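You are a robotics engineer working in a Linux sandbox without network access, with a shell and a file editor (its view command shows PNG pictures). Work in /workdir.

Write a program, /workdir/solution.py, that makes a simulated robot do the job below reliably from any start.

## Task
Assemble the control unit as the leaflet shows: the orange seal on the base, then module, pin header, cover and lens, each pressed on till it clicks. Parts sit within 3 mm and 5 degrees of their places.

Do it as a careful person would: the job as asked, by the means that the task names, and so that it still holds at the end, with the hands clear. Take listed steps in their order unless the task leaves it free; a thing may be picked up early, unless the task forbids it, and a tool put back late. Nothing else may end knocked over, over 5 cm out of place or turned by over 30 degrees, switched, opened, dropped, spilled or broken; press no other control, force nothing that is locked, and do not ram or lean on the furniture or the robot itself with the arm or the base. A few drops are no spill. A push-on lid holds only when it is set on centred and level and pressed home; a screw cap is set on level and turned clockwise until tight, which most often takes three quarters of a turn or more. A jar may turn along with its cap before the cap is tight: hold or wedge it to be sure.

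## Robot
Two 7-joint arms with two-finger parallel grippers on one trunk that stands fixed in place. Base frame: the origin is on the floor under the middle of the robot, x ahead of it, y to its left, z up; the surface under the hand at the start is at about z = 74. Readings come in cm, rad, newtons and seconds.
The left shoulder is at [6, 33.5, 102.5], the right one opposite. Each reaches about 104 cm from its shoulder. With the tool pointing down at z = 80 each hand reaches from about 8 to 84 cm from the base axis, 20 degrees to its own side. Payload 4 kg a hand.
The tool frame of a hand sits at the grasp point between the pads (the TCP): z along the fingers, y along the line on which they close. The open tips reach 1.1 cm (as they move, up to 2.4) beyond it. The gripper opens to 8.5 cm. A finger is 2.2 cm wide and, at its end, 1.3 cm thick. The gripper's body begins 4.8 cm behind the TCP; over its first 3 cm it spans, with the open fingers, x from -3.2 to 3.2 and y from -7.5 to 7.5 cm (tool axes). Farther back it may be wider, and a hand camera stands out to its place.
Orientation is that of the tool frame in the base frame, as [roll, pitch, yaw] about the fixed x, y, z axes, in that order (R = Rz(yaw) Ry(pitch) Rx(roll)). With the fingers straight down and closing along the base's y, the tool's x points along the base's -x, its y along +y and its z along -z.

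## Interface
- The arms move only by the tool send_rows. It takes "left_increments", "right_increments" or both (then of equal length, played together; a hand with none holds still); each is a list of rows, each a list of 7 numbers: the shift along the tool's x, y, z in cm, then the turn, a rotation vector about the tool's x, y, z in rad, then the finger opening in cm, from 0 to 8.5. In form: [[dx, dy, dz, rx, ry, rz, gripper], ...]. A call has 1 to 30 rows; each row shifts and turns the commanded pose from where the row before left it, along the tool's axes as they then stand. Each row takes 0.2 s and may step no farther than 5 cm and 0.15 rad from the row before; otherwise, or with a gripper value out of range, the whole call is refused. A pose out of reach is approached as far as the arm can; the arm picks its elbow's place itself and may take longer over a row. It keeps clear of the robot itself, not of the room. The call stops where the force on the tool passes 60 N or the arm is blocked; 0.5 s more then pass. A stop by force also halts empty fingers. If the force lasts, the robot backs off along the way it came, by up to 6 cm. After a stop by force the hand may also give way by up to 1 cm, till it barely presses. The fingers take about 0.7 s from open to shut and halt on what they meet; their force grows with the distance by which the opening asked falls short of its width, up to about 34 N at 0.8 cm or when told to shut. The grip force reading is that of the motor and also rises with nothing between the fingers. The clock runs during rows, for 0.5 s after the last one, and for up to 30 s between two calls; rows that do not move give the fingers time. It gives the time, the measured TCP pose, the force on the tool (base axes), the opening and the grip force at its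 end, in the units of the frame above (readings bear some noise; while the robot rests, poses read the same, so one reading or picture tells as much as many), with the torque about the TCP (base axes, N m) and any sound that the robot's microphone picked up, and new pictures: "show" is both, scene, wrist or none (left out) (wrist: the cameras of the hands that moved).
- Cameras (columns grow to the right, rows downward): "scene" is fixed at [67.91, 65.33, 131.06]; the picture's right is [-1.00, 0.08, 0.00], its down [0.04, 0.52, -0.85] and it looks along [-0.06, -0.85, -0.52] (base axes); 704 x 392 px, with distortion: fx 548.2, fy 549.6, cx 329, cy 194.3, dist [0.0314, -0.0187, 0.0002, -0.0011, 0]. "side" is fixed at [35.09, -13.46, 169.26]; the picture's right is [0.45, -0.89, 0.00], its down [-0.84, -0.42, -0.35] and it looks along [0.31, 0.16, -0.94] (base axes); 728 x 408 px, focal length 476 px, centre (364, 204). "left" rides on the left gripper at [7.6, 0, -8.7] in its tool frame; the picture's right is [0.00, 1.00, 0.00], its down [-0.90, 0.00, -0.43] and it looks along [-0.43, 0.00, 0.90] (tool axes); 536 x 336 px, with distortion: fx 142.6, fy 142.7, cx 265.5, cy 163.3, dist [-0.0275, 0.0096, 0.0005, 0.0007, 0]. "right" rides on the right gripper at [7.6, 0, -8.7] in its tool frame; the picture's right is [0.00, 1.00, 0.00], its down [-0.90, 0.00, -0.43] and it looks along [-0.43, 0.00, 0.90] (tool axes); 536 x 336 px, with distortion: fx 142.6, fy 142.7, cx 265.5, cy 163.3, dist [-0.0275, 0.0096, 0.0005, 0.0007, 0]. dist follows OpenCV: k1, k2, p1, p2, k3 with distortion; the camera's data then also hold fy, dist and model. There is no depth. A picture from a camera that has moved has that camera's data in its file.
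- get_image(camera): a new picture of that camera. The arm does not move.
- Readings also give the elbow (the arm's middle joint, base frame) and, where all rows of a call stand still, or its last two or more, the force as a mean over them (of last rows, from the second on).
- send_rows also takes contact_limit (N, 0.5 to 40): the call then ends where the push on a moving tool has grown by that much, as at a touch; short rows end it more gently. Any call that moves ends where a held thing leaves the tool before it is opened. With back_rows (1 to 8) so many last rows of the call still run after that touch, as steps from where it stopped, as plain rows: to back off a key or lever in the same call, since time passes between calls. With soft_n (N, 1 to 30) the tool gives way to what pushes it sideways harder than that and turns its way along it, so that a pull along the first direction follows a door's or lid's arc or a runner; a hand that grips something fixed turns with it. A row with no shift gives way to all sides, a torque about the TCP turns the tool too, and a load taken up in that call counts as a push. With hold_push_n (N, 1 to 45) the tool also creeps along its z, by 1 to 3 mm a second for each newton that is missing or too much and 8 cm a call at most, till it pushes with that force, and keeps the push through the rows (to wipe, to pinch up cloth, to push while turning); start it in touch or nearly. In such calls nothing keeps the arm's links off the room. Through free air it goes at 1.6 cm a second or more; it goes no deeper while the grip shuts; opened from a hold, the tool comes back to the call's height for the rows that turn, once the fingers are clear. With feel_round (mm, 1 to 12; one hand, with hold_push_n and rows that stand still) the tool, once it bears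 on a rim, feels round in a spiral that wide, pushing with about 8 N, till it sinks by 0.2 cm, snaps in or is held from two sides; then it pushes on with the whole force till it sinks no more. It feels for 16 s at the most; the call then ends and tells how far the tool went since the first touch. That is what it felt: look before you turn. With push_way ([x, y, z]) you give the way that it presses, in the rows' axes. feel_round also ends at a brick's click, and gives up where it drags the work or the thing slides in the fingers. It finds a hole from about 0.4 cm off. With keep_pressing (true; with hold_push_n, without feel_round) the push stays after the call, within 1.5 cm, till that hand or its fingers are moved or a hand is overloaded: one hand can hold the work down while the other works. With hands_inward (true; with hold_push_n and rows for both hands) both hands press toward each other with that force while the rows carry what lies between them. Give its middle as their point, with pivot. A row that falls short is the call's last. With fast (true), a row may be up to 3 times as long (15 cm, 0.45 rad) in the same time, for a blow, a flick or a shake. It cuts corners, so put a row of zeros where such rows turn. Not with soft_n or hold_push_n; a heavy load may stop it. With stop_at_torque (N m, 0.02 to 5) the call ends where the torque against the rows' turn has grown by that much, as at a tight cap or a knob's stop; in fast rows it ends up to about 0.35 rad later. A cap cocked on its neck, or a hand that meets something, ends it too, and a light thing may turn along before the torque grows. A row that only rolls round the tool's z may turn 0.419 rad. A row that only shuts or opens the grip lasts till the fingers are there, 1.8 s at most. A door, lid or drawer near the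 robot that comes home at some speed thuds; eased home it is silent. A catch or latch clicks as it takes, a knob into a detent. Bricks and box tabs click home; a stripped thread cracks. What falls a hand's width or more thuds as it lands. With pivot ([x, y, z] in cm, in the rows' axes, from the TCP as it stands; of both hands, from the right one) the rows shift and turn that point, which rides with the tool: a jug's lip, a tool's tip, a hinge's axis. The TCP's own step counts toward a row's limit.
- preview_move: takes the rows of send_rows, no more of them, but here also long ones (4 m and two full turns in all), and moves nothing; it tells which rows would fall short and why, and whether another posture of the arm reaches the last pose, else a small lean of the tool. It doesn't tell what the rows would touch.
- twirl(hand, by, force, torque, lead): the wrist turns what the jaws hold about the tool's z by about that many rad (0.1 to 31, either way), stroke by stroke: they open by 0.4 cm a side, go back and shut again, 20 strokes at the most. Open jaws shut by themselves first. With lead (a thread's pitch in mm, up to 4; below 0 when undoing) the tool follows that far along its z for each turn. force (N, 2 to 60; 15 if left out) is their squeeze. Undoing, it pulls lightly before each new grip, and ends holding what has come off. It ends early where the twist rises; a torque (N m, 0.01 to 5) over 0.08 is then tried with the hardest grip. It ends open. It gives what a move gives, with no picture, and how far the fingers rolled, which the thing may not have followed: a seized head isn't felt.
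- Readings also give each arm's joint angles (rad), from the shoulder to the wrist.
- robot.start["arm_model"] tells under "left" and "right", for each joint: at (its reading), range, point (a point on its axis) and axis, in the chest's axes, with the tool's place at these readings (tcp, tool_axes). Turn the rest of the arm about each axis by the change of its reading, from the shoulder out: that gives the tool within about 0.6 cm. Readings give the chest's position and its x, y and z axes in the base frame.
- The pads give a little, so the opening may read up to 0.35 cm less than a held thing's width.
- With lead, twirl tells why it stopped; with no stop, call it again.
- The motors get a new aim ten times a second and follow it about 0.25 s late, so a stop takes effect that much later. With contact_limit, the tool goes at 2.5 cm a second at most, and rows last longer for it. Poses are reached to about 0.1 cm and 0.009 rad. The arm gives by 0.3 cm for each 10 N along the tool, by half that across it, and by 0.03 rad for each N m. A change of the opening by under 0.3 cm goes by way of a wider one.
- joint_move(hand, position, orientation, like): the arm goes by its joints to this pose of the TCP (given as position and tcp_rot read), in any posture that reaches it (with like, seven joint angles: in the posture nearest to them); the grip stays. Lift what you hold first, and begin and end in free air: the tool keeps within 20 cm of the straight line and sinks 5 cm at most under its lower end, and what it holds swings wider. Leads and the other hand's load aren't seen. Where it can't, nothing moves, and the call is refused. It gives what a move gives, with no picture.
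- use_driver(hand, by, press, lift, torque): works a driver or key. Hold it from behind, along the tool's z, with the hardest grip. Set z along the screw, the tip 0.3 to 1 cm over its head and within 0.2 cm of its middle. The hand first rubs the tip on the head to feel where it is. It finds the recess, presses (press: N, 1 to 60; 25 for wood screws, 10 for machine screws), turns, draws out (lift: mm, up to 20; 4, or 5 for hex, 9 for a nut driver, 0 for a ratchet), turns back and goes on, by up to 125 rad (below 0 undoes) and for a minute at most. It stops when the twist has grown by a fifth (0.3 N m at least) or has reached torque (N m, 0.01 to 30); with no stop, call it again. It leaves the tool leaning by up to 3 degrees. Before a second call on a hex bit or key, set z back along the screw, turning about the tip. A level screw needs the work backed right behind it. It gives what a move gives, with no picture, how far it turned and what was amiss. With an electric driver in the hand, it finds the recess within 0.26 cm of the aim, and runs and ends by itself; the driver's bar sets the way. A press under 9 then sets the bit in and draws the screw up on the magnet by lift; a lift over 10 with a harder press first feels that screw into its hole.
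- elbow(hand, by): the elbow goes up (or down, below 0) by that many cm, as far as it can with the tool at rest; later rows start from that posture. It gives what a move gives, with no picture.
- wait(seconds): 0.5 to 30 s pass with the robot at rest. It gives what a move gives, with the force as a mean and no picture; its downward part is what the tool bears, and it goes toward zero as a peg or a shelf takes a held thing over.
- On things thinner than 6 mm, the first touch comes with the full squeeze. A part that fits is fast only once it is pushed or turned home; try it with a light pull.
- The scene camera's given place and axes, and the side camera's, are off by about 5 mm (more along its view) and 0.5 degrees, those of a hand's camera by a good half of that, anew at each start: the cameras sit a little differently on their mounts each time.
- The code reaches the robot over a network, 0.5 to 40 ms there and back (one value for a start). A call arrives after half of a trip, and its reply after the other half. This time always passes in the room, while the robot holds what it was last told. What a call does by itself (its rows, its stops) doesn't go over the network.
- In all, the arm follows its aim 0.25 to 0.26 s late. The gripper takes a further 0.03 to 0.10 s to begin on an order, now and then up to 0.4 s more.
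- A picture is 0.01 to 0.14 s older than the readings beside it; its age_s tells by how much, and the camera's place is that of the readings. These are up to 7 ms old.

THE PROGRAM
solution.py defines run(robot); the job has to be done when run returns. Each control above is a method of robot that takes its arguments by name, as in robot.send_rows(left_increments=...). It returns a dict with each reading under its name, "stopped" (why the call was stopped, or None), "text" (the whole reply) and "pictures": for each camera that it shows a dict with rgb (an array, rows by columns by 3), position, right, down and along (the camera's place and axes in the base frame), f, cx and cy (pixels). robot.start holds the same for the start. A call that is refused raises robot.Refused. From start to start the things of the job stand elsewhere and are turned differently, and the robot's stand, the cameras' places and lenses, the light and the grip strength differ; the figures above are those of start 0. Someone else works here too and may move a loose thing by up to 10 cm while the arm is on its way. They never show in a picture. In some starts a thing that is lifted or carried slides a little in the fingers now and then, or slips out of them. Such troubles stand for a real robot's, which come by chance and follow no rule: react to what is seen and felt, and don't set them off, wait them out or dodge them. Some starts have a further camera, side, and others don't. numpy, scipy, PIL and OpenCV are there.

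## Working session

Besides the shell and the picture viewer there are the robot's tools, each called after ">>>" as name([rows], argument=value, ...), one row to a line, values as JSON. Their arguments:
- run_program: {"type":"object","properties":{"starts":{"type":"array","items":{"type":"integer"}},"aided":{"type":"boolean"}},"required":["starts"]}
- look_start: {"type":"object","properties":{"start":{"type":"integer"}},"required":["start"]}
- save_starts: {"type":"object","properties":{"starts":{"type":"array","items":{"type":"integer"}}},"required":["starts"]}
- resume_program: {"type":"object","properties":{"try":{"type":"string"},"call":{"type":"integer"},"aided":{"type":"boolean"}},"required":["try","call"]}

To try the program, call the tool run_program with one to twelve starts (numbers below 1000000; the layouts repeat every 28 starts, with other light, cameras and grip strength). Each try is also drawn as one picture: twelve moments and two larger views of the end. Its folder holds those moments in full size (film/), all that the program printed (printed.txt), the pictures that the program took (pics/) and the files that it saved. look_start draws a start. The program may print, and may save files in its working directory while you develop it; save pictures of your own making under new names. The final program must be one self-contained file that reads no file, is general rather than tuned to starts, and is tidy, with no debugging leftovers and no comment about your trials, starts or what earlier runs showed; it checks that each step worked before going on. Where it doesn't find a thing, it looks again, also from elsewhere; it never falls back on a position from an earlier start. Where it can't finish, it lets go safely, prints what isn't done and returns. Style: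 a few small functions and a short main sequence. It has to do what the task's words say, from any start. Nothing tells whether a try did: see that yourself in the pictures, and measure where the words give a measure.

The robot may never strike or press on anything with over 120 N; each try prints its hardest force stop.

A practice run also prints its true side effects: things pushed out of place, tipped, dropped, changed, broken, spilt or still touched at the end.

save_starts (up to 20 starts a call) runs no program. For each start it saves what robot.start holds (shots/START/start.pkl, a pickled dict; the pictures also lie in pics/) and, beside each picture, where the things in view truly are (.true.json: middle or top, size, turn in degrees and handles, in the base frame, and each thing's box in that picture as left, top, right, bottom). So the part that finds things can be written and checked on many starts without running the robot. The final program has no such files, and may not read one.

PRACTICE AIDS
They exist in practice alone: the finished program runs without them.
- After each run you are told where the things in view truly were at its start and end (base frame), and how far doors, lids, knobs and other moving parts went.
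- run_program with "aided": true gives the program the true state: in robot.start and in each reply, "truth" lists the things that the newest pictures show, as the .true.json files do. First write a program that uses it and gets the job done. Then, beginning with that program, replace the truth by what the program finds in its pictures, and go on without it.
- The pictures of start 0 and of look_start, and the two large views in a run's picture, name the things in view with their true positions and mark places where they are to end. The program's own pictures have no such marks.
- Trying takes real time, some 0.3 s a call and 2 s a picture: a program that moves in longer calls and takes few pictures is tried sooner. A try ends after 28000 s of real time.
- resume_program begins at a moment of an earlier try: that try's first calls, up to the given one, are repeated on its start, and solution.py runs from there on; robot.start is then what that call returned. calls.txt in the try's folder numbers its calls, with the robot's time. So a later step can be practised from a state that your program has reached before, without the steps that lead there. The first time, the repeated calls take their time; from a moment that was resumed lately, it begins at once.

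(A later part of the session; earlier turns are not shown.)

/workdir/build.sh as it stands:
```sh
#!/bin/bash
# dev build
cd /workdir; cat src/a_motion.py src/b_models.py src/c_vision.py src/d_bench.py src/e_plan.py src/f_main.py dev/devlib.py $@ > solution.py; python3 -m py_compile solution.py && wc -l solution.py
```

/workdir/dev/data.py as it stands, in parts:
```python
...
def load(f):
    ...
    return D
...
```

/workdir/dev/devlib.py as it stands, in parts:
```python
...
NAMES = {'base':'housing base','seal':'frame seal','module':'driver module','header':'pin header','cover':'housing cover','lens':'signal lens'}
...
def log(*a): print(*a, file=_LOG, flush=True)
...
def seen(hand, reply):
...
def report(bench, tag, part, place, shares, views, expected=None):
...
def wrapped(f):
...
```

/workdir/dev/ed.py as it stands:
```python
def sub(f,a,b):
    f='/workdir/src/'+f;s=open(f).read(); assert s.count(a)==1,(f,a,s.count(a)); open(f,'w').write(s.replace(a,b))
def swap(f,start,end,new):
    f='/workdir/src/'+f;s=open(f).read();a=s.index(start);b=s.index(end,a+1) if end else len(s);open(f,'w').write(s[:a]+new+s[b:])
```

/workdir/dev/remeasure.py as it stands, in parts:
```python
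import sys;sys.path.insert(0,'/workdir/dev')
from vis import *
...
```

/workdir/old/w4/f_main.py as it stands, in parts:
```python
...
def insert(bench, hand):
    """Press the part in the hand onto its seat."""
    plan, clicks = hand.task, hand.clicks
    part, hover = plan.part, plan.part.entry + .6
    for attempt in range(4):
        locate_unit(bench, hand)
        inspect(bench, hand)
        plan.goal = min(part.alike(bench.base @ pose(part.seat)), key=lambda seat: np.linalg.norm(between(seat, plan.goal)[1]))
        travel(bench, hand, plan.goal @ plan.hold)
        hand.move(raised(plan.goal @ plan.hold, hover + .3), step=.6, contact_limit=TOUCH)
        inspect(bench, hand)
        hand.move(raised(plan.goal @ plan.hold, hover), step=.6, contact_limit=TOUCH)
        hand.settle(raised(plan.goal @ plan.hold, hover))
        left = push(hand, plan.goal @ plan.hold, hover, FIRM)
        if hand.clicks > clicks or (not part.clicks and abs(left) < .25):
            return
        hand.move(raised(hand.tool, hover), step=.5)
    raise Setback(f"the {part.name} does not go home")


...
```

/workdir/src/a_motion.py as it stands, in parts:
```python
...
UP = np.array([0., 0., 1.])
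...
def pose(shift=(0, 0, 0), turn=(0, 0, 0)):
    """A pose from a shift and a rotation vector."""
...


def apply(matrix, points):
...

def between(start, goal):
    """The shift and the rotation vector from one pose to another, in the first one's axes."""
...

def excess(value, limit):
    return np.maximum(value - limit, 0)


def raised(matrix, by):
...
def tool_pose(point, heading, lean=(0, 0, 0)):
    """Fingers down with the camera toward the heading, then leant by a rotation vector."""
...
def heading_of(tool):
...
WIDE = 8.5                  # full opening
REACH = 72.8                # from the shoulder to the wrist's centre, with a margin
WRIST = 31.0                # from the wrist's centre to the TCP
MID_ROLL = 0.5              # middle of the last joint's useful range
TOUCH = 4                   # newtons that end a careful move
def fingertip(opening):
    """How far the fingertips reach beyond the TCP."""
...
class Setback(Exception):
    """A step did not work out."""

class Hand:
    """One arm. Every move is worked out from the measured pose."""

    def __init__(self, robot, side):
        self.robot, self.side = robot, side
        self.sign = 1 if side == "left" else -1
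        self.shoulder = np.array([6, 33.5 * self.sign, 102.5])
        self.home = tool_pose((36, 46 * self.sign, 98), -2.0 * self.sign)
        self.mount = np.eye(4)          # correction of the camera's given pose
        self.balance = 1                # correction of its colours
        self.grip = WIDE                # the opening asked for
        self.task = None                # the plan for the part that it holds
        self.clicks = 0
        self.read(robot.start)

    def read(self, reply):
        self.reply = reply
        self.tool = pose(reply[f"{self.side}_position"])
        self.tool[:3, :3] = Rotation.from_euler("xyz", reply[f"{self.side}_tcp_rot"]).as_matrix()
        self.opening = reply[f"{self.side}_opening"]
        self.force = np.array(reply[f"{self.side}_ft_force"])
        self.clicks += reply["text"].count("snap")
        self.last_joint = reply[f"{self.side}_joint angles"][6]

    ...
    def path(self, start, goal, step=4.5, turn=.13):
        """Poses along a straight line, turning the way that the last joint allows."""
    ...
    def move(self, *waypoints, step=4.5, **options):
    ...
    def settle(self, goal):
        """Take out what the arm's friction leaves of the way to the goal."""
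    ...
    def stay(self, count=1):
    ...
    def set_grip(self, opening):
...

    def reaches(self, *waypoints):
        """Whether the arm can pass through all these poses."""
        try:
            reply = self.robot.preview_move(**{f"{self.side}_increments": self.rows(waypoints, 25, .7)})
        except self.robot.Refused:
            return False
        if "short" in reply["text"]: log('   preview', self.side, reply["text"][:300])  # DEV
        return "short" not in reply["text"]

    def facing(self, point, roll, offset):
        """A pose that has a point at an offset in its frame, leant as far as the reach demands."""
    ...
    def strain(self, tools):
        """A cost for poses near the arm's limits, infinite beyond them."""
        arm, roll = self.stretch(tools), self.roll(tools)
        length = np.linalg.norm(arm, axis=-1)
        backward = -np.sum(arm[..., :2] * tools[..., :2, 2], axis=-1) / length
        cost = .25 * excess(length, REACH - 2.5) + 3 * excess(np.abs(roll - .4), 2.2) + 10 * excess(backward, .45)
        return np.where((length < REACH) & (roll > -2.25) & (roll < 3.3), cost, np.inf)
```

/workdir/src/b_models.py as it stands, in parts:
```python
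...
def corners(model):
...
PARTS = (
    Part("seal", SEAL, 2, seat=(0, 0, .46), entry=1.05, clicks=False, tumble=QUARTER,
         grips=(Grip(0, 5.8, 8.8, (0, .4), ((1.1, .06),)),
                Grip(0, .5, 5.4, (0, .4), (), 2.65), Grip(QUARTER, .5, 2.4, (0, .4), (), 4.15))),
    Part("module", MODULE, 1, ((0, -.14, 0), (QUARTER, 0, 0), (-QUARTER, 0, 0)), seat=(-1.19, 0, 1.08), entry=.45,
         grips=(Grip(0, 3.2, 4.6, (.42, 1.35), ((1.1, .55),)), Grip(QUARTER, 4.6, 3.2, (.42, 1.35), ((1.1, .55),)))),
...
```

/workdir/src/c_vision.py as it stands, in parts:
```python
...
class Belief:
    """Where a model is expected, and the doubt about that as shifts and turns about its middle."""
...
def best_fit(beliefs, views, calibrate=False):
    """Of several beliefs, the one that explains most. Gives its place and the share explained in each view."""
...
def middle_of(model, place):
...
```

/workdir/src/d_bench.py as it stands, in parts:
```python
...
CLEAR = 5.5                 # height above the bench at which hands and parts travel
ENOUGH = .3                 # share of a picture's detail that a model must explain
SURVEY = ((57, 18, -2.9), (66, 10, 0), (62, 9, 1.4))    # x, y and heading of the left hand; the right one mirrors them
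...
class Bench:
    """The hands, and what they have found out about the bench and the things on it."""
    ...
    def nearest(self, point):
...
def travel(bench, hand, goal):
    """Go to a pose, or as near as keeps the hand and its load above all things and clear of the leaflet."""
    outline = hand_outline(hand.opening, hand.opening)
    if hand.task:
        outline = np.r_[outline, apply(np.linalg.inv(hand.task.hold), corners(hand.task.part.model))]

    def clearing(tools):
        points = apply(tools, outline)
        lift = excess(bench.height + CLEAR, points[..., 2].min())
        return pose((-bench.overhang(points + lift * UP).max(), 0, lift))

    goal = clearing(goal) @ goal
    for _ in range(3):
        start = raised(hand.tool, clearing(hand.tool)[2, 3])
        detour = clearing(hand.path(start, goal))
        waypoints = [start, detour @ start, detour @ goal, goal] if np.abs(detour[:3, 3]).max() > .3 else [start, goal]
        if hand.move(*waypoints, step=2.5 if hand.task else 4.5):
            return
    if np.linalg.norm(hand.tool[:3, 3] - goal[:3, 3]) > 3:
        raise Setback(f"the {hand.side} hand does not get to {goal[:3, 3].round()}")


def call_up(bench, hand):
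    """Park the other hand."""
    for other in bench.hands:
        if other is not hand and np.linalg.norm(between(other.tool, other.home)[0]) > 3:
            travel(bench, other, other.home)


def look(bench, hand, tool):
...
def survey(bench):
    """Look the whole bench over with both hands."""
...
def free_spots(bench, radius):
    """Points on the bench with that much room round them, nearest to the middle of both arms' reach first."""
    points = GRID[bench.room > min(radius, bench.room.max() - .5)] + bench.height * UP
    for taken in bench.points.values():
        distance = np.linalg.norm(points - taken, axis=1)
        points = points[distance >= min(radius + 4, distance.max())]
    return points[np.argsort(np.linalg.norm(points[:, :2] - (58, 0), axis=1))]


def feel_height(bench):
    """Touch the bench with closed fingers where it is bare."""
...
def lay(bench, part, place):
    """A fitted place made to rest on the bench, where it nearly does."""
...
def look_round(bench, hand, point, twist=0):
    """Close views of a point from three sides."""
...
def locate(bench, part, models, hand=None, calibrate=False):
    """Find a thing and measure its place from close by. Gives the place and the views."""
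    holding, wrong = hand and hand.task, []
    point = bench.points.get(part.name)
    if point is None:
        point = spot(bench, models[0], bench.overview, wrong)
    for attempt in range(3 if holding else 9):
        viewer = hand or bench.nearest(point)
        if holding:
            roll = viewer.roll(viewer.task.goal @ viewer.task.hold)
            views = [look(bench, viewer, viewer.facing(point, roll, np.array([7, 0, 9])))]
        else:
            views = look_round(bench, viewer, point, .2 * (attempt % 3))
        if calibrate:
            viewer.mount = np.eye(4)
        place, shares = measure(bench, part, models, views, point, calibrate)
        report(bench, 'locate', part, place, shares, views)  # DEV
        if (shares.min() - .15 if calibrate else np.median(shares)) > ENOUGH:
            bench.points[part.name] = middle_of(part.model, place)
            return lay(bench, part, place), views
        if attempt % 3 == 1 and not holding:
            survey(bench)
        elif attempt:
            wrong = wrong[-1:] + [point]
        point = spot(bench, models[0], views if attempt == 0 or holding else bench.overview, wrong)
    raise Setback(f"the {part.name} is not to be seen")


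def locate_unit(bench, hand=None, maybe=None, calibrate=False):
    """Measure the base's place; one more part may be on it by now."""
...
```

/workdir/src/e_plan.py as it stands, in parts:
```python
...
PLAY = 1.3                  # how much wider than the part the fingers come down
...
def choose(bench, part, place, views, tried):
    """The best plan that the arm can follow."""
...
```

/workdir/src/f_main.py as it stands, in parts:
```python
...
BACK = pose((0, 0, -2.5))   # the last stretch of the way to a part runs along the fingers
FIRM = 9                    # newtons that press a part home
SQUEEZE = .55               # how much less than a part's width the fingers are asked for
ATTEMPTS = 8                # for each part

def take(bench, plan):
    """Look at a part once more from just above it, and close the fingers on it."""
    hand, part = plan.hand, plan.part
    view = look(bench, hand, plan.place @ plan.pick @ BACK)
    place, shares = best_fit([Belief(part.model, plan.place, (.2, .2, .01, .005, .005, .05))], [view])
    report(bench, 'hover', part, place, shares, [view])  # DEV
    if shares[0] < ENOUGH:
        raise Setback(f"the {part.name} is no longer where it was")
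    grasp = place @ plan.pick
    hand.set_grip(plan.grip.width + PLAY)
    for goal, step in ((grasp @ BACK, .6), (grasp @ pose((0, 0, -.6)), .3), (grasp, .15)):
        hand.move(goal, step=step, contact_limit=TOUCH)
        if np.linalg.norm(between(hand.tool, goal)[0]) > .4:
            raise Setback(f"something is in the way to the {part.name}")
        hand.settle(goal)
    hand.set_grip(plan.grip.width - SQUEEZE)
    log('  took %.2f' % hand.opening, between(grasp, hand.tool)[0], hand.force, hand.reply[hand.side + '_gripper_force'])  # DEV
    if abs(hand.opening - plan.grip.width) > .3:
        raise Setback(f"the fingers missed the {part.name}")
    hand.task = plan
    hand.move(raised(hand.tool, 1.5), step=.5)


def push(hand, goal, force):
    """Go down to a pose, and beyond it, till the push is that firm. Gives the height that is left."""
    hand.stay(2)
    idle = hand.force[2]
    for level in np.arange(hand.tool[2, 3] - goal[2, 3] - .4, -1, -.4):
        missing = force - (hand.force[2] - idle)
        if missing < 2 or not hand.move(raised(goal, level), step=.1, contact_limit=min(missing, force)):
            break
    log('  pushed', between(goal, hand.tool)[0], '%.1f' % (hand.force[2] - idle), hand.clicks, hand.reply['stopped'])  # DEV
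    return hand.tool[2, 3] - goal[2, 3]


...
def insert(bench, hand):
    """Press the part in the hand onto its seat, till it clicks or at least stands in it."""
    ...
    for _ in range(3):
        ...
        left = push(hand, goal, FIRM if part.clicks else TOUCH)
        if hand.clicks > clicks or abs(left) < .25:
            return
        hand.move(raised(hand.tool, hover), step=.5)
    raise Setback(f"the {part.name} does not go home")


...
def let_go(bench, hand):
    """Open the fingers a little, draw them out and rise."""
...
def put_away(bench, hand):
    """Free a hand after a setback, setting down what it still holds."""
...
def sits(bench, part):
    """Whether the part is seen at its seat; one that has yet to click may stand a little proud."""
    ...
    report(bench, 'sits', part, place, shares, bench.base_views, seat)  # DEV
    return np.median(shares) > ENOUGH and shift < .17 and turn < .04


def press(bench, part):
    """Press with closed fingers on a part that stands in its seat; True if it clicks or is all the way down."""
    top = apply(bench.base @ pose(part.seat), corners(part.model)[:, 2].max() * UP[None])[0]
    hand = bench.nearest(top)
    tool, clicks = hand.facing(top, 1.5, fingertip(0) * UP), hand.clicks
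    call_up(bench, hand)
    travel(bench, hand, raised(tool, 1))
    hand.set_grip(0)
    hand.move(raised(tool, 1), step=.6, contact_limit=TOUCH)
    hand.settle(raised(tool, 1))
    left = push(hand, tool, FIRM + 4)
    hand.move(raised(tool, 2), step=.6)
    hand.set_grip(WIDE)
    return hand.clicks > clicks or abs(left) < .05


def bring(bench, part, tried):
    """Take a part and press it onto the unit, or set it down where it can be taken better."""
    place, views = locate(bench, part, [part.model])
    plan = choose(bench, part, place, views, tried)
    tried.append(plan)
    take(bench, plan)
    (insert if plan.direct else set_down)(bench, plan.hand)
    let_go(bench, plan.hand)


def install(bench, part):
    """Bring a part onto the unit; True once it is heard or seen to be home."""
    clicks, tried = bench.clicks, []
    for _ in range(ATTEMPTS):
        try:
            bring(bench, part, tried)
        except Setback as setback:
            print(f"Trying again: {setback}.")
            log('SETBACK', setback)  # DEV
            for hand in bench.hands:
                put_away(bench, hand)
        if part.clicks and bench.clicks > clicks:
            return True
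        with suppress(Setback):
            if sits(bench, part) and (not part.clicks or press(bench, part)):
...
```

```bash
cd /workdir && python3 - <<'E'
import pickle
d=pickle.load(open('/workdir/shots/0/start.pkl','rb'));print(d['arm_model']['right']['range'],d['arm_model']['left']['range'])
E
mkdir -p old/w5 && cp src/* old/w5/ && cat > /tmp/e.py <<'E'
import sys; sys.path.insert(0,'/workdir/dev')
from ed import *
sub('a_motion.py','''        self.clicks = 0
''','''        self.clicks = 0                 # those heard, less the pops of parts that came loose again
''')
sub('a_motion.py','''self.clicks += reply["text"].count("snap")''','''self.clicks += reply["text"].count("snap") - reply["text"].count("pop")''')
sub('a_motion.py','''        cost = .25 * excess(length, REACH - 2.5) + 3 * excess(np.abs(roll - .4), 2.2) + 10 * excess(backward, .45)
''','''        cost = .25 * (excess(length, REACH - 2.5) + excess(FOLDED, length))
        cost += 3 * excess(np.abs(roll - .4), 2.2) + 10 * excess(backward, .45)
''')
sub('a_motion.py','''WRIST = 31.0 ''','''FOLDED = 36.0               # the same where the elbow gets near its stop
WRIST = 31.0 ''')
sub('a_motion.py','''class Hand:
''','''class Lost(Exception):
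    """A thing is nowhere to be seen."""


class Hand:
''')
sub('d_bench.py','''        outline = np.r_[outline, apply(np.linalg.inv(hand.task.hold), corners(hand.task.part.model))]
''','''        load = apply(np.linalg.inv(hand.task.hold), corners(hand.task.part.model))
        outline = np.r_[outline, load, load + SLIDE * UP]
''')
sub('d_bench.py','''ENOUGH = .3 ''','''SLIDE = .8                  # how far a part may have slid down the fingers
ENOUGH = .3 ''')
sub('d_bench.py','''    for _ in range(3):
        start = raised(hand.tool, clearing(hand.tool)[2, 3])
        detour = clearing(hand.path(start, goal))
        waypoints = [start, detour @ start, detour @ goal, goal] if np.abs(detour[:3, 3]).max() > .3 else [start, goal]
        if hand.move(*waypoints, step=2.5 if hand.task else 4.5):
            return
''','''    for attempt in range(3):
        if attempt == 1:
            upright = tool_pose(hand.tool[:3, 3], heading_of(hand.tool))
            hand.move(clearing(hand.path(hand.tool, upright)) @ upright, step=1)
        start = raised(hand.tool, clearing(hand.tool)[2, 3])
        detour = clearing(hand.path(start, goal))
        waypoints = [start, detour @ start, detour @ goal, goal] if np.abs(detour[:3, 3]).max() > .3 else [start, goal]
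        if hand.move(*waypoints, step=2.5 if hand.task else 4.5):
            return
''')
sub('d_bench.py','''    raise Setback(f"the {part.name} is not to be seen")''','''    raise (Setback if holding else Lost)(f"the {part.name} is not to be seen")''')
swap('f_main.py','ATTEMPTS = 8','    hand.set_grip(plan.grip.width + PLAY)','''ATTEMPTS = 30               # for all parts together


def take(bench, plan, views):
    """Look at a part once more from just above it, and close the fingers on it."""
    hand, part = plan.hand, plan.part
    if views[0].hand is not hand:
        views = look_round(bench, hand, middle_of(part.model, plan.place))
    views = [*views, look(bench, hand, plan.place @ plan.pick @ BACK)]
    place, shares = best_fit([Belief(part.model, plan.place, (.2, .2, .2, .03, .03, .05))], views)
    report(bench, 'hover', part, place, shares, views)  # DEV
    if shares[-1] < ENOUGH:
        raise Setback(f"the {part.name} is no longer where it was")
    grasp = lay(bench, part, place) @ plan.pick
''')
sub('f_main.py','''    hand.task = plan
''','''    plan.hold = plan.hold @ pose(between(grasp, hand.tool)[0] * (1, 0, 1))
    hand.task = plan
''')
swap('f_main.py','def push(','    log(\'  pushed','''def push(hand, goal, force):
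    """Go down to a pose, and beyond it, till there is a click or the push is that firm. Gives the height that is left."""
    hand.stay(2)
    idle, clicks = hand.force[2], hand.clicks
    for level in np.arange(hand.tool[2, 3] - goal[2, 3] - .29, -1, -.29):
        missing = force - (hand.force[2] - idle)
        if missing < 2 or hand.clicks != clicks or not hand.move(raised(goal, level), step=.1, contact_limit=min(missing, force)):
            break
''')
sub('f_main.py','''    for _ in range(3):
        locate_unit(bench, hand)
''','''    for near in (.25, .45, .7):
        locate_unit(bench, hand)
''')
sub('f_main.py','''        if hand.clicks > clicks or abs(left) < .25:
            return
        hand.move(raised(hand.tool, hover), step=.5)
''','''        if hand.clicks > clicks or hand.clicks == clicks and abs(left) < near:
            return
        hand.move(raised(hand.tool, hover), step=.5)
        if hand.clicks < clicks:
            raise Setback("a part has come loose")
''')
sub('f_main.py','shift < .17 and','shift < .2 and')
swap('f_main.py','def press(',None,'''def press(bench, part):
    """Press with closed fingers on a part that stands in its seat."""
    top = apply(bench.base @ pose(part.seat), corners(part.model)[:, 2].max() * UP[None])[0]
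    hand = bench.nearest(top)
    tool = hand.facing(top, 1.5, fingertip(0) * UP)
    call_up(bench, hand)
    travel(bench, hand, raised(tool, 1))
    hand.set_grip(0)
    hand.move(raised(tool, 1), step=.6, contact_limit=TOUCH)
    hand.settle(raised(tool, 1))
    push(hand, tool, FIRM + 4)
    hand.move(raised(tool, 2), step=.6)
    hand.set_grip(WIDE)


def clicked(bench, parts):
    """Whether as many clicks stand as these parts should give."""
    return bench.clicks >= sum(part.clicks for part in parts)


def is_home(bench, part):
    """Whether a part is heard or seen to be home. While a click is missing, the parts that lie open are pressed."""
    parts = [*bench.fitted, part]
    if part.clicks and clicked(bench, parts):
        return True
    if not sits(bench, part):
        return False
    for i, other in reversed(list(enumerate(parts))):
        if not clicked(bench, parts) and all(abs(later.seat[0] - other.seat[0]) > 2 for later in parts[i + 1:]):
            press(bench, other)
    return clicked(bench, parts)


def bring(bench, part, tried):
    """Take a part and press it onto the unit, or set it down where it can be taken better."""
    place, views = locate(bench, part, [part.model])
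    plan = choose(bench, part, place, views, [plan for plan in tried if plan.part is part])
    tried.append(plan)
    take(bench, plan, views)
    (insert if plan.direct else set_down)(bench, plan.hand)
    let_go(bench, plan.hand)


def assemble(bench):
    """Fit the parts in their order, going back to one that has come loose."""
    tried = []
    for _ in range(ATTEMPTS):
        part = PARTS[len(bench.fitted)]
        try:
            bring(bench, part, tried)
        except Setback as setback:
            print(f"Trying again: {setback}.")
            log('SETBACK', setback)  # DEV
            for hand in bench.hands:
                put_away(bench, hand)
        while not clicked(bench, bench.fitted):
            part = bench.fitted.pop()
        with suppress(Setback):
            if is_home(bench, part):
                bench.fitted.append(part)
        if len(bench.fitted) == len(PARTS):
            return


def run(robot):
    bench = Bench(robot)
    start(bench, robot)  # DEV
    try:
        for hand in bench.hands:
            hand.move(hand.home)
        survey(bench)
        feel_height(bench)
        for hand in bench.hands:
            locate_unit(bench, hand, calibrate=True)
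        assemble(bench)
    except (Setback, Lost) as trouble:
        print(f"Stopping: {trouble}.")
    for hand in bench.hands:
        put_away(bench, hand)
        with suppress(Setback):
            travel(bench, hand, hand.home)
    missing = [part.name for part in PARTS[len(bench.fitted):]]
    print(f"Not fitted: {', '.join(missing)}." if missing else "The control unit is assembled.")
''')
E
python3 /tmp/e.py
cat > dev/x2.py <<'E'

def _again(robot):
    bench = Bench(robot); start(bench, robot)
    for hand in bench.hands:
        hand.grip = WIDE
        travel(bench, hand, hand.home)
    survey(bench); feel_height(bench)
    bench.fitted = list(PARTS)
    for hand in bench.hands:
        locate_unit(bench, hand, calibrate=True)
    for part in (PARTS[4], PARTS[2]):
        press(bench, part); print(part.name, bench.clicks)
    for hand in bench.hands: travel(bench, hand, hand.home)
run = wrapped(_again)
E
./build.sh dev/x2.py
```

```text
[[-3.05433, 3.05433], [-2.19911, 2.19911], [-3.05433, 3.05433], [0.03491, 2.53073], [-3.05433, 3.05433], [-2.04204, 2.04204], [-3.05433, 3.05433]] [[-3.05433, 3.05433], [-2.19911, 2.19911], [-3.05433, 3.05433], [0.03491, 2.53073], [-3.05433, 3.05433], [-2.04204, 2.04204], [-3.05433, 3.05433]]
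1226 solution.py
```

>>> resume_program(try="016_start2", call=474, aided=true)

```text
start 2: the program ran to its end; ended at 786 s after 5 calls; force stops 0; side effects: none; picture: runs/017_start2/film.png
truly, at the start (base frame, cm): housing base middle [48.8, 6.2, 74.7], turned 42.0 degrees; frame seal middle [67.8, 26.2, 74.5], turned 86.0 degrees; driver module middle [65.3, 16.2, 75.0], turned -89.0 degrees; pin header middle [53.9, -9.1, 75.8], turned -119.0 degrees; housing cover middle [67.6, -30.9, 75.5], turned 52.0 degrees; signal lens middle [66.3, -12.0, 74.8], turned -106.0 degrees; seal rest middle [51.5, 18.0, 74.5], turned -90.0 degrees; header stand middle [62.1, 24.3, 74.6], turned -81.0 degrees; lens stand middle [64.5, -19.0, 74.6], turned -90.0 degrees
truly, at the end (base frame, cm): housing base middle [48.4, 6.3, 74.7], turned 41.0 degrees; frame seal middle [66.7, 20.4, 75.4], turned 96.0 degrees; driver module middle [64.8, 15.9, 75.0], turned -83.0 degrees; pin header middle [49.5, 7.6, 76.2], turned 76.0 degrees; housing cover middle [48.4, 6.3, 76.4], turned 42.0 degrees; signal lens middle [56.0, -5.2, 74.6], turned -103.0 degrees; lens stand middle [64.5, -19.0, 74.6], turned -90.0 degrees; seal rest middle [51.5, 18.0, 74.5], turned -90.0 degrees; header stand middle [62.1, 24.4, 74.6], turned -81.0 degrees
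DEV CRASH
```

>>> resume_program(try="016_start5", call=502, aided=true)

```text
start 5: the program ran to its end; ended at 950 s after 77 calls; force stops 0; side effects: none; picture: runs/018_start5/film.png
truly, at the start (base frame, cm): housing base middle [49.5, -6.7, 74.7], turned -93.0 degrees; frame seal middle [65.2, 20.4, 74.9], turned 131.0 degrees; driver module middle [64.3, -0.2, 74.8], turned 85.0 degrees; pin header middle [73.3, -5.3, 75.8], turned 83.0 degrees; housing cover middle [55.4, -29.9, 75.5], turned -94.0 degrees; signal lens middle [59.7, -1.7, 74.8], turned 159.0 degrees; seal rest middle [56.5, 18.0, 74.5], turned -90.0 degrees; lens stand middle [69.5, -19.0, 74.6], turned -90.0 degrees; header stand middle [71.0, 16.5, 74.6], turned -81.0 degrees
truly, at the end (base frame, cm): housing base middle [49.5, -6.7, 74.7], turned -93.0 degrees; frame seal middle [65.4, 20.5, 74.9], turned 131.0 degrees; driver module middle [59.4, -2.6, 75.2], turned 4.0 degrees; pin header middle [73.3, -5.3, 75.8], turned 83.0 degrees; housing cover middle [55.4, -29.9, 75.5], turned -94.0 degrees; signal lens middle [58.8, -0.8, 74.6], turned -119.0 degrees; seal rest middle [56.5, 18.0, 74.5], turned -90.0 degrees
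lens 0
header 0
```

```bash
cd /workdir && cat runs/017_start2/log.txt | cut -c1-260; tail -12 runs/018_start5/log.txt | cut -c1-200
```

```text
    > left 779s [35.9  45.89 97.9 ] hardest press of base, trunk or arm so far: 51 N | stops so far: 1
    > right 780s [42.33  2.35 82.73] right hand out of reach, approached as far as the arm can: row 2 (row 2: joint 4 at its end (1 is at the shoulder); short by 3.4 cm and 0.105 rad) | the right upper arm leant on something, up to 32 N | hardest press of base
    > right 782s [41.88  2.44 82.3 ] the right upper arm leant on something, up to 32 N | hardest press of base, trunk or arm so far: 51 N | stops so far: 1
    > right 785s [ 37.84 -28.74  92.37] right hand out of reach, approached as far as the arm can: row 9 (row 9: joint 6, 7 at its end (1 is at the shoulder); short by 1.1 cm and 0.035 rad) | hardest press of base, trunk or arm so far: 51 N | stops so far: 1
    > right 786s [ 37.84 -28.8   92.38] right hand out of reach, approached as far as the arm can: row 2 (row 2: joint 6, 7 at its end (1 is at the shoulder); short by 3.6 cm and 0.087 rad) | hardest press of base, trunk or arm so far: 51 N | stops so far: 1
Traceback (most recent call last):
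  File "solution.py", line 1199, in run
    try: f(robot)
         ~^^^^^^^
  File "solution.py", line 1218, in _again
    travel(bench, hand, hand.home)
    ~~~~~~^^^^^^^^^^^^^^^^^^^^^^^^
  File "solution.py", line 670, in travel
    raise Setback(f"the {hand.side} hand does not get to {goal[:3, 3].round()}")
<run_path>.Setback: the right hand does not get to [ 36. -46.  98.]

END real 651s cpu 1s sim 786s pictures 0
    > left 856s [55.31  5.54 76.37] stopped in row 17 (left hand): touch
felt left [55.5  5.5 74. ] 73.973 [ 0.4 -0.5  0.9] [-0.23 -0.03  0.  ]
locate  base   l #9 at [ 55.13 -29.7   74.72] yaw -94 tilt 0.1 share [0.68 0.81 0.73] | err [  5.63 -23.     0.01] yaw -1 true tilt 0
locate  base   r #12 at [ 55.33 -29.87  74.72] yaw -94 tilt 0.1 share [0.67 0.68 0.78] | err [  5.83 -23.17   0.01] yaw -1 true tilt 0
  pushed [ 0.04 -0.02  0.77] -0.5 0 None
  pushed [ 0.03 -0.04  0.7 ] -0.5 0 None
END real 934s cpu 22s sim 950s pictures 13
```

```bash
cd /workdir && cat > /tmp/e.py <<'E'
import sys; sys.path.insert(0,'/workdir/dev')
from ed import *
sub('a_motion.py','''        cost = .25 * (excess(length, REACH - 2.5) + excess(FOLDED, length))
''','''        cost = .25 * (excess(length, REACH - 2.5) + excess(FOLDED + 6, length))
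''')
sub('a_motion.py','np.where((length < REACH) & (roll','np.where((length > FOLDED) & (length < REACH) & (roll')
sub('a_motion.py','FOLDED = 36.0 ','FOLDED = 35.0 ')
sub('a_motion.py','''    def reaches(self''','''    def unwind(self, height):
        """Rise to a height, and from there go home by the joints, into the posture in which the arm began."""
        self.move(tool_pose((*self.tool[:2, 3], height), heading_of(self.tool)), step=2)
        if self.tool[2, 3] > height - 4:
            with suppress(self.robot.Refused):
                self.read(self.robot.joint_move(
                    hand=self.side, position=self.home[:3, 3].tolist(), like=self.robot.start[f"{self.side}_joint angles"],
                    orientation=Rotation.from_matrix(self.home[:3, :3]).as_euler("xyz").tolist()))
                log('  unwound', self.tool[:3, 3], self.reply['text'][:200])  # DEV

    def reaches(self''')
swap('d_bench.py','''    for attempt in range(3):
        if attempt == 1:''','def call_up','''    for attempt in range(4):
        if attempt == 2:
            hand.unwind(bench.height + 20)
        start = raised(hand.tool, clearing(hand.tool)[2, 3])
        detour = clearing(hand.path(start, goal))
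        waypoints = [start, detour @ start, detour @ goal, goal] if np.abs(detour[:3, 3]).max() > .3 else [start, goal]
        if hand.move(*waypoints, step=2.5 if hand.task else 4.5) or attempt and distance(hand.tool, goal) < 3:
            return
    raise Setback(f"the {hand.side} hand does not get to {goal[:3, 3].round()}")


''')
sub('a_motion.py','def excess(','''def distance(start, goal):
    return np.linalg.norm(goal[:3, 3] - start[:3, 3])


def excess(''')
sub('d_bench.py','np.linalg.norm(between(other.tool, other.home)[0]) > 3','distance(other.tool, other.home) > 3')
sub('f_main.py','np.linalg.norm(between(hand.tool, goal)[0]) > .4','distance(hand.tool, goal) > .4')
sub('d_bench.py','''        distance = np.linalg.norm(points - taken, axis=1)
        points = points[distance >= min(radius + 4, distance.max())]''','''        gaps = np.linalg.norm(points - taken, axis=1)
        points = points[gaps >= min(radius + 4, gaps.max())]''')
E
python3 /tmp/e.py
cat > dev/x3.py <<'E'

# scenario: pops and drops brought about on purpose
import os
_START = int(os.getcwd().split('start')[-1]); _RNG = np.random.default_rng(_START); _DONE = set()
_insert = insert
def insert(bench, hand):
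    part = hand.task.part
    if _START in POPS:
        before = hand.clicks
        _insert(bench, hand)
        if part.name not in _DONE and hand.clicks > before:
            _DONE.add(part.name); at = hand.tool.copy()
            for k in range(1, 6):
                hand.move(pose((0, 0, -.05)) @ at @ pose((0, .06 * k, 0), (.03 * k, 0, 0)), contact_limit=25)
                if hand.clicks == before: break
            log('SCENARIO tilt', part.name, k, hand.clicks - before, hand.force)
            hand.move(raised(at, .1))
        return
    if part.name not in _DONE and _RNG.random() < .8:
        _DONE.add(part.name)
        things_ = [t['centre'] for n, t in _TRUTH.items() if n != NAMES[part.name] and 45 < t['centre'][0] < 70 and t['centre'][1] * hand.sign > -12 and 'leaflet' not in n]
        point = np.array(things_[_RNG.integers(len(things_))]) + np.r_[_RNG.uniform(-3, 3, 2), 0]
        goal = hand.tool.copy(); goal[:3, 3] = point
        travel(bench, hand, goal)
        log('SCENARIO drop', part.name, hand.tool[:3, 3])
        hand.set_grip(hand.opening + 1.5)
    _insert(bench, hand)
POPS = {1, 3, 9}
_survey = survey
def survey(bench):
    if _START in POPS and 'unwind' not in _DONE:
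        _DONE.add('unwind')
        for hand in bench.hands:
            call_up(bench, hand); travel(bench, hand, tool_pose((55, 0, 84), 1.0, (0, -.5, 0))); hand.unwind(94); log(hand.reply[hand.side + '_joint angles'])
    _survey(bench)
E
./build.sh dev/x3.py
```

```text
1259 solution.py
```

>>> run_program(starts=[1,3,9,8,7,10,11,12,14,15], aided=true)

```text
start 1: the program ran to its end; ended at 541 s after 348 calls; force stops 0; side effects: none; picture: runs/019_start1/film.png
truly, at the start (base frame, cm): housing base middle [56.8, -9.0, 74.7], turned -112.0 degrees; frame seal middle [59.3, 22.5, 74.9], turned -87.0 degrees; driver module middle [63.3, 4.7, 74.8], turned -54.0 degrees; pin header middle [73.2, 2.5, 75.8], turned -35.0 degrees; housing cover middle [48.2, 7.1, 75.5], turned -139.0 degrees; signal lens middle [68.4, -5.3, 74.8], turned 40.0 degrees; seal rest middle [55.7, 24.7, 74.5], turned -96.0 degrees; header stand middle [68.5, 24.0, 74.6], turned -90.0 degrees; lens stand middle [69.5, -14.0, 74.6], turned -90.0 degrees
truly, at the end (base frame, cm): housing base middle [57.5, -8.9, 74.7], turned -113.0 degrees; frame seal middle [57.4, -8.8, 74.7], turned -113.0 degrees; driver module middle [57.9, -7.8, 76.0], turned -113.0 degrees; pin header middle [56.4, -11.4, 76.8], turned -113.0 degrees; housing cover middle [57.5, -8.9, 76.4], turned -113.0 degrees; signal lens middle [58.0, -7.5, 78.2], turned -24.0 degrees; seal rest middle [55.7, 24.7, 74.5], turned -96.0 degrees
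The control unit is assembled.

start 3: the program ran to its end; ended at 722 s after 436 calls; force stops 0; side effects: none; picture: runs/019_start3/film.png
truly, at the start (base frame, cm): housing base middle [45.8, -23.9, 74.7], turned 1.0 degrees; frame seal middle [49.8, 25.7, 74.2], turned 60.0 degrees; driver module middle [49.0, 2.2, 74.8], turned -27.0 degrees; pin header middle [50.4, -4.5, 75.8], turned -6.0 degrees; housing cover middle [57.8, -11.3, 75.5], turned 158.0 degrees; signal lens middle [69.7, -25.7, 74.8], turned 97.0 degrees; seal rest middle [51.5, 13.0, 74.5], turned -90.0 degrees; header stand middle [63.5, 14.0, 74.6], turned -90.0 degrees; lens stand middle [64.5, -24.0, 74.6], turned -90.0 degrees; control unit leaflet middle [89.2, 0.0, 87.3], turned -88.0 degrees
truly, at the end (base frame, cm): housing base middle [45.5, -24.0, 74.7], turned 0.0 degrees; frame seal middle [45.6, -23.9, 74.7], turned 0.0 degrees; driver module middle [44.3, -24.0, 76.0], turned 0.0 degrees; pin header middle [48.2, -24.0, 76.8], turned 0.0 degrees; housing cover middle [45.5, -24.0, 76.4], turned 0.0 degrees; signal lens middle [44.0, -24.0, 78.2], turned -2.0 degrees; lens stand middle [64.5, -24.0, 74.6], turned -90.0 degrees; seal rest middle [51.5, 13.0, 74.5], turned -90.0 degrees
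Trying again: the lens is no longer where it was.
The control unit is assembled.

start 9: the program ran to its end; ended at 1131 s after 735 calls; force stops 0; side effects: none; picture: runs/019_start9/film.png
truly, at the start (base frame, cm): housing base middle [52.9, 10.5, 74.7], turned -59.0 degrees; frame seal middle [53.1, 24.8, 74.2], turned -81.0 degrees; driver module middle [64.6, 7.3, 74.8], turned 107.0 degrees; pin header middle [73.0, 40.8, 75.8], turned 112.0 degrees; housing cover middle [77.9, 1.8, 75.5], turned 17.0 degrees; signal lens middle [56.7, -3.8, 74.8], turned -3.0 degrees; seal rest middle [61.5, 28.0, 74.5], turned -90.0 degrees; header stand middle [73.5, 29.0, 74.6], turned -90.0 degrees; lens stand middle [74.5, -9.0, 74.6], turned -90.0 degrees
truly, at the end (base frame, cm): housing base middle [53.7, 10.8, 74.7], turned -56.0 degrees; frame seal middle [53.7, 10.7, 74.7], turned 124.0 degrees; driver module middle [53.1, 11.8, 76.0], turned -56.0 degrees; pin header middle [55.3, 8.5, 76.8], turned 124.0 degrees; housing cover middle [53.7, 10.8, 76.4], turned -56.0 degrees; signal lens middle [52.9, 12.0, 78.2], turned -91.0 degrees; seal rest middle [61.7, 28.1, 74.5], turned -89.0 degrees
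Trying again: the fingers missed the seal.
Trying again: something is in the way to the seal.
Trying again: the fingers missed the seal.
Trying again: the fingers missed the seal.
Trying again: the fingers missed the seal.
Trying again: the seal has slipped out of the fingers.
Trying again: the module has slipped out of the fingers.
Trying again: the lens has slipped out of the fingers.
The control unit is assembled.

start 8: the program ran to its end; ended at 1174 s after 527 calls; force stops 0; side effects: cu cover on the floor; picture: runs/019_start8/film.png
truly, at the start (base frame, cm): housing base middle [58.6, -24.5, 74.7], turned 10.0 degrees; frame seal middle [60.3, 13.6, 75.1], turned -36.0 degrees; driver module middle [61.3, 28.8, 74.8], turned -139.0 degrees; pin header middle [60.9, -7.8, 75.8], turned -112.0 degrees; housing cover middle [67.5, -5.4, 75.5], turned -99.0 degrees; signal lens middle [74.2, -3.9, 74.8], turned 152.0 degrees; seal rest middle [56.6, 14.5, 74.5], turned -92.0 degrees; header stand middle [73.5, 14.0, 74.6], turned -90.0 degrees; lens stand middle [74.5, -24.0, 74.6], turned -90.0 degrees
truly, at the end (base frame, cm): housing base middle [58.7, -24.6, 74.7], turned 10.0 degrees; frame seal middle [58.7, -24.6, 74.7], turned -170.0 degrees; driver module middle [57.5, -24.8, 76.0], turned 10.0 degrees; pin header middle [61.3, -24.1, 76.8], turned -170.0 degrees; housing cover middle [38.9, -41.0, 1.5], turned 39.0 degrees; signal lens middle [74.2, -3.9, 74.8], turned 152.0 degrees; seal rest middle [56.7, 14.6, 74.5], turned -91.0 degrees
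Trying again: the fingers missed the seal.
Trying again: the seal has slipped out of the fingers.
Trying again: the seal has slipped out of the fingers.
Trying again: the header has slipped out of the fingers.
Trying again: the cover has slipped out of the fingers.
Stopping: the cover is not to be seen.
Not fitted: cover, lens.

start 7: the program ran to its end; ended at 3379 s after 1678 calls; force stops 0; side effects: none; picture: runs/019_start7/film.png
truly, at the start (base frame, cm): housing base middle [54.6, 8.3, 74.7], turned -11.0 degrees; frame seal middle [69.1, 2.8, 74.2], turned -127.0 degrees; driver module middle [49.3, 18.9, 74.8], turned -135.0 degrees; pin header middle [61.4, -6.9, 75.8], turned 123.0 degrees; housing cover middle [51.4, -18.8, 75.5], turned 37.0 degrees; signal lens middle [59.6, -1.1, 74.8], turned 87.0 degrees; seal rest middle [56.5, 18.0, 74.5], turned -90.0 degrees; lens stand middle [69.5, -19.0, 74.6], turned -90.0 degrees; header stand middle [68.5, 19.0, 74.6], turned -90.0 degrees; control unit leaflet middle [88.9, 6.2, 87.3], turned -87.0 degrees
truly, at the end (base frame, cm): housing base middle [54.5, 8.4, 74.7], turned -11.0 degrees; frame seal middle [54.5, 8.3, 74.7], turned 169.0 degrees; driver module middle [54.1, -0.6, 74.9], turned -11.0 degrees; pin header middle [61.4, -6.9, 75.8], turned 123.0 degrees; housing cover middle [51.4, -18.8, 75.5], turned 37.0 degrees; signal lens middle [59.6, -1.1, 74.8], turned 87.0 degrees; seal rest middle [56.5, 18.0, 74.5], turned -90.0 degrees
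Trying again: the seal has slipped out of the fingers.
Trying again: the module has slipped out of the fingers.
Trying again: the module is no longer where it was.
Trying again: the module is no longer where it was.
Trying again: the module is no longer where it was.
Trying again: the module is no longer where it was.
Trying again: the module is no longer where it was.
Trying again: the module is no longer where it was.
Trying again: the module is no longer where it was.
Trying again: the module is no longer where it was.
Trying again: the module is no longer where it was.
Trying again: the module is no longer where it was.
Trying again: the module is no longer where it was.
Trying again: the module is no longer where it was.
Trying again: the module is no longer where it was.
Trying again: the module is no longer where it was.
Trying again: the module does not go home.
Trying again: the right hand does not get to [54. -0. 82.].
Trying again: the right hand does not get to [54. -0. 82.].
Trying again: the right hand does not get to [54. -0. 82.].
Trying again: the right hand does not get to [54. -0. 82.].
Trying again: the right hand does not get to [54. -0. 82.].
Trying again: the right hand does not get to [54. -0. 82.].
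Trying again: the right hand does not get to [54. -0. 82.].
Not fitted: module, header, cover, lens.

start 10: the program ran to its end; ended at 1325 s after 728 calls; force stops 0; side effects: none; picture: runs/019_start10/film.png
truly, at the start (base frame, cm): housing base middle [66.5, -1.0, 74.7], turned 166.0 degrees; frame seal middle [53.0, -8.9, 74.2], turned -48.0 degrees; driver module middle [61.7, 28.5, 74.8], turned -174.0 degrees; pin header middle [58.9, 21.3, 75.8], turned 171.0 degrees; housing cover middle [55.8, -24.2, 75.5], turned 168.0 degrees; signal lens middle [61.8, -35.7, 74.8], turned 137.0 degrees; lens stand middle [69.5, -24.0, 74.6], turned -90.0 degrees; seal rest middle [56.5, 13.0, 74.5], turned -90.0 degrees; header stand middle [68.5, 14.0, 74.6], turned -90.0 degrees
truly, at the end (base frame, cm): housing base middle [66.3, -0.9, 74.7], turned 167.0 degrees; frame seal middle [66.4, -0.9, 74.7], turned -13.0 degrees; driver module middle [67.5, -1.2, 76.0], turned 167.0 degrees; pin header middle [63.7, -0.3, 76.8], turned 167.0 degrees; housing cover middle [66.3, -0.9, 76.4], turned 167.0 degrees; signal lens middle [67.8, -1.3, 78.2], turned -100.0 degrees
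Trying again: the module has slipped out of the fingers.
Trying again: the header has slipped out of the fingers.
Trying again: the header is no longer where it was.
Trying again: no hand can take the cover as it lies.
Trying again: the cover has slipped out of the fingers.
Trying again: the lens has slipped out of the fingers.
The control unit is assembled.

start 11: the program ran to its end; ended at 3670 s after 2270 calls; force stops 0; side effects: none; picture: runs/019_start11/film.png
truly, at the start (base frame, cm): housing base middle [61.0, 3.6, 74.7], turned -174.0 degrees; frame seal middle [47.7, 7.1, 74.2], turned 118.0 degrees; driver module middle [46.8, 29.6, 74.8], turned -44.0 degrees; pin header middle [69.2, 39.6, 75.8], turned -53.0 degrees; housing cover middle [59.3, -7.0, 75.5], turned 95.0 degrees; signal lens middle [64.1, 15.5, 74.8], turned -63.0 degrees; seal rest middle [56.5, 28.0, 74.5], turned -90.0 degrees; header stand middle [68.5, 29.0, 74.6], turned -90.0 degrees; lens stand middle [69.5, -9.0, 74.6], turned -90.0 degrees; control unit leaflet middle [88.5, 13.0, 87.3], turned -84.0 degrees
truly, at the end (base frame, cm): housing base middle [61.0, 3.6, 74.7], turned -174.0 degrees; frame seal middle [60.9, 3.5, 74.7], turned -174.0 degrees; driver module middle [62.1, 3.2, 76.4], turned -174.0 degrees; pin header middle [69.2, 39.6, 75.8], turned -53.0 degrees; housing cover middle [59.3, -7.0, 75.5], turned 95.0 degrees; signal lens middle [64.1, 15.5, 74.8], turned -63.0 degrees; seal rest middle [56.5, 28.0, 74.5], turned -90.0 degrees; header stand middle [68.5, 29.0, 74.6], turned -90.0 degrees
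Trying again: the seal has slipped out of the fingers.
Trying again: the module has slipped out of the fingers.
Trying again: the module does not go home.
Trying again: the module is no longer where it was.
Trying again: the module is no longer where it was.
Trying again: the module is no longer where it was.
Trying again: the module is no longer where it was.
Trying again: the module is no longer where it was.
Trying again: the module is no longer where it was.
Trying again: the module is no longer where it was.
Trying again: the module is no longer where it was.
Trying again: the module is no longer where it was.
Trying again: the module is no longer where it was.
Trying again: the module is no longer where it was.
Trying again: the module is no longer where it was.
Trying again: the module is no longer where it was.
Trying again: the module is no longer where it was.
Trying again: the module is no longer where it was.
Trying again: the module is no longer where it was.
Trying again: the module is no longer where it was.
Trying again: the module is no longer where it was.
Trying again: the module is no longer where it was.
Trying again: the module is no longer where it was.
Trying again: the module is no longer where it was.
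Trying again: the module is no longer where it was.
Trying again: the module is no longer where it was.
Trying again: the module is no longer where it was.
Trying again: the module is no longer where it was.
Not fitted: module, header, cover, lens.

start 12: the program ran to its end; ended at 1158 s after 699 calls; force stops 0; side effects: none; picture: runs/019_start12/film.png
truly, at the start (base frame, cm): housing base middle [65.7, -7.7, 74.7], turned 5.0 degrees; frame seal middle [62.3, -17.2, 74.2], turned -157.0 degrees; driver module middle [72.1, 12.0, 75.4], turned 32.0 degrees; pin header middle [76.2, 0.1, 75.8], turned -173.0 degrees; housing cover middle [51.0, -2.4, 75.5], turned -140.0 degrees; signal lens middle [62.7, -34.9, 74.8], turned -161.0 degrees; seal rest middle [56.5, 8.0, 74.5], turned -90.0 degrees; header stand middle [68.9, 12.3, 74.6], turned -109.0 degrees; lens stand middle [69.5, -29.0, 74.6], turned -90.0 degrees
truly, at the end (base frame, cm): housing base middle [65.2, -7.5, 74.7], turned 14.0 degrees; frame seal middle [65.2, -7.5, 74.7], turned -165.0 degrees; driver module middle [64.0, -7.8, 76.0], turned 15.0 degrees; pin header middle [67.8, -6.8, 76.8], turned 13.0 degrees; housing cover middle [65.2, -7.5, 76.4], turned 14.0 degrees; signal lens middle [63.8, -7.8, 78.2], turned 115.0 degrees; lens stand middle [69.5, -29.0, 74.6], turned -90.0 degrees
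Trying again: the seal has slipped out of the fingers.
Trying again: the module has slipped out of the fingers.
Trying again: the module is no longer where it was.
Trying again: the header has slipped out of the fingers.
Trying again: the cover has slipped out of the fingers.
Trying again: the lens has slipped out of the fingers.
The control unit is assembled.

start 14: the program ran to its end; ended at 3368 s after 1461 calls; force stops 0; side effects: none; picture: runs/019_start14/film.png
truly, at the start (base frame, cm): housing base middle [63.0, -12.4, 74.7], turned 151.0 degrees; frame seal middle [60.5, 22.9, 74.2], turned -171.0 degrees; driver module middle [74.3, -13.9, 74.8], turned -116.0 degrees; pin header middle [48.4, -0.1, 75.8], turned -25.0 degrees; housing cover middle [58.1, -32.2, 75.5], turned -143.0 degrees; signal lens middle [57.5, -25.1, 74.8], turned 19.0 degrees; lens stand middle [69.5, -24.0, 74.6], turned -90.0 degrees; seal rest middle [56.5, 13.0, 74.5], turned -90.0 degrees; header stand middle [68.5, 14.0, 74.6], turned -90.0 degrees
truly, at the end (base frame, cm): housing base middle [62.7, -12.1, 74.7], turned 151.0 degrees; frame seal middle [62.7, -12.1, 74.7], turned 151.0 degrees; driver module middle [64.2, -12.8, 76.4], turned 151.0 degrees; pin header middle [48.4, -0.1, 75.8], turned -25.0 degrees; housing cover middle [58.1, -32.2, 75.5], turned -143.0 degrees; signal lens middle [57.5, -25.1, 74.8], turned 19.0 degrees
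Trying again: the fingers missed the seal.
Trying again: the module has slipped out of the fingers.
Trying again: the module is no longer where it was.
Trying again: the module is no longer where it was.
Trying again: the module is no longer where it was.
Trying again: the module is no longer where it was.
Trying again: the module is no longer where it was.
Trying again: the module is no longer where it was.
Trying again: the module is no longer where it was.
Trying again: the module is no longer where it was.
Trying again: the module is no longer where it was.
Trying again: the module is no longer where it was.
Trying again: the module is no longer where it was.
Trying again: the module is no longer where it was.
Trying again: the module is no longer where it was.
Trying again: the module is no longer where it was.
Trying again: the module is no longer where it was.
Trying again: the module is no longer where it was.
Trying again: the module is no longer where it was.
Trying again: the module is no longer where it was.
Trying again: the module is no longer where it was.
Trying again: the module is no longer where it was.
Trying again: the module is no longer where it was.
Trying again: the module is no longer where it was.
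Trying again: the module is no longer where it was.
Trying again: the module is no longer where it was.
Trying again: the module is no longer where it was.
Not fitted: module, header, cover, lens.

start 15: the program ran to its end; ended at 3477 s after 1819 calls; force stops 0; side effects: none; picture: runs/019_start15/film.png
truly, at the start (base frame, cm): housing base middle [57.3, -5.2, 74.7], turned 135.0 degrees; frame seal middle [48.6, 18.2, 74.2], turned -151.0 degrees; driver module middle [69.7, 19.8, 75.3], turned -13.0 degrees; pin header middle [60.2, 30.6, 75.8], turned -127.0 degrees; housing cover middle [60.5, 10.9, 75.5], turned -123.0 degrees; signal lens middle [57.3, -15.2, 74.8], turned 164.0 degrees; seal rest middle [56.5, 23.0, 74.5], turned -90.0 degrees; header stand middle [72.7, 19.3, 74.6], turned -95.0 degrees; lens stand middle [69.5, -14.0, 74.6], turned -90.0 degrees
truly, at the end (base frame, cm): housing base middle [57.4, -5.2, 74.7], turned 135.0 degrees; frame seal middle [57.5, -5.2, 74.7], turned 135.0 degrees; driver module middle [58.3, -6.0, 76.0], turned 136.0 degrees; pin header middle [56.1, -3.0, 77.3], turned -44.0 degrees; housing cover middle [60.3, 11.0, 75.5], turned -124.0 degrees; signal lens middle [57.3, -15.2, 74.8], turned 164.0 degrees; seal rest middle [56.5, 23.0, 74.5], turned -90.0 degrees
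Trying again: the seal has slipped out of the fingers.
Trying again: the seal has slipped out of the fingers.
Trying again: the seal has slipped out of the fingers.
Trying again: the seal has slipped out of the fingers.
Trying again: the seal has slipped out of the fingers.
Trying again: the module has slipped out of the fingers.
Trying again: the header has slipped out of the fingers.
Trying again: the header has slipped out of the fingers.
Trying again: the header is no longer where it was.
Trying again: the header is no longer where it was.
Trying again: the header is no longer where it was.
Trying again: the header is no longer where it was.
Trying again: the header is no longer where it was.
Trying again: the header is no longer where it was.
Trying again: the header is no longer where it was.
Trying again: the header is no longer where it was.
Trying again: the header is no longer where it was.
Trying again: the header is no longer where it was.
Trying again: the header is no longer where it was.
Trying again: the header is no longer where it was.
Trying again: the header is no longer where it was.
Trying again: the header is no longer where it was.
Trying again: the header is no longer where it was.
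Trying again: the header is no longer where it was.
Trying again: the header is no longer where it was.
Trying again: the header is no longer where it was.
Trying again: the header is no longer where it was.
Not fitted: header, cover, lens.
```

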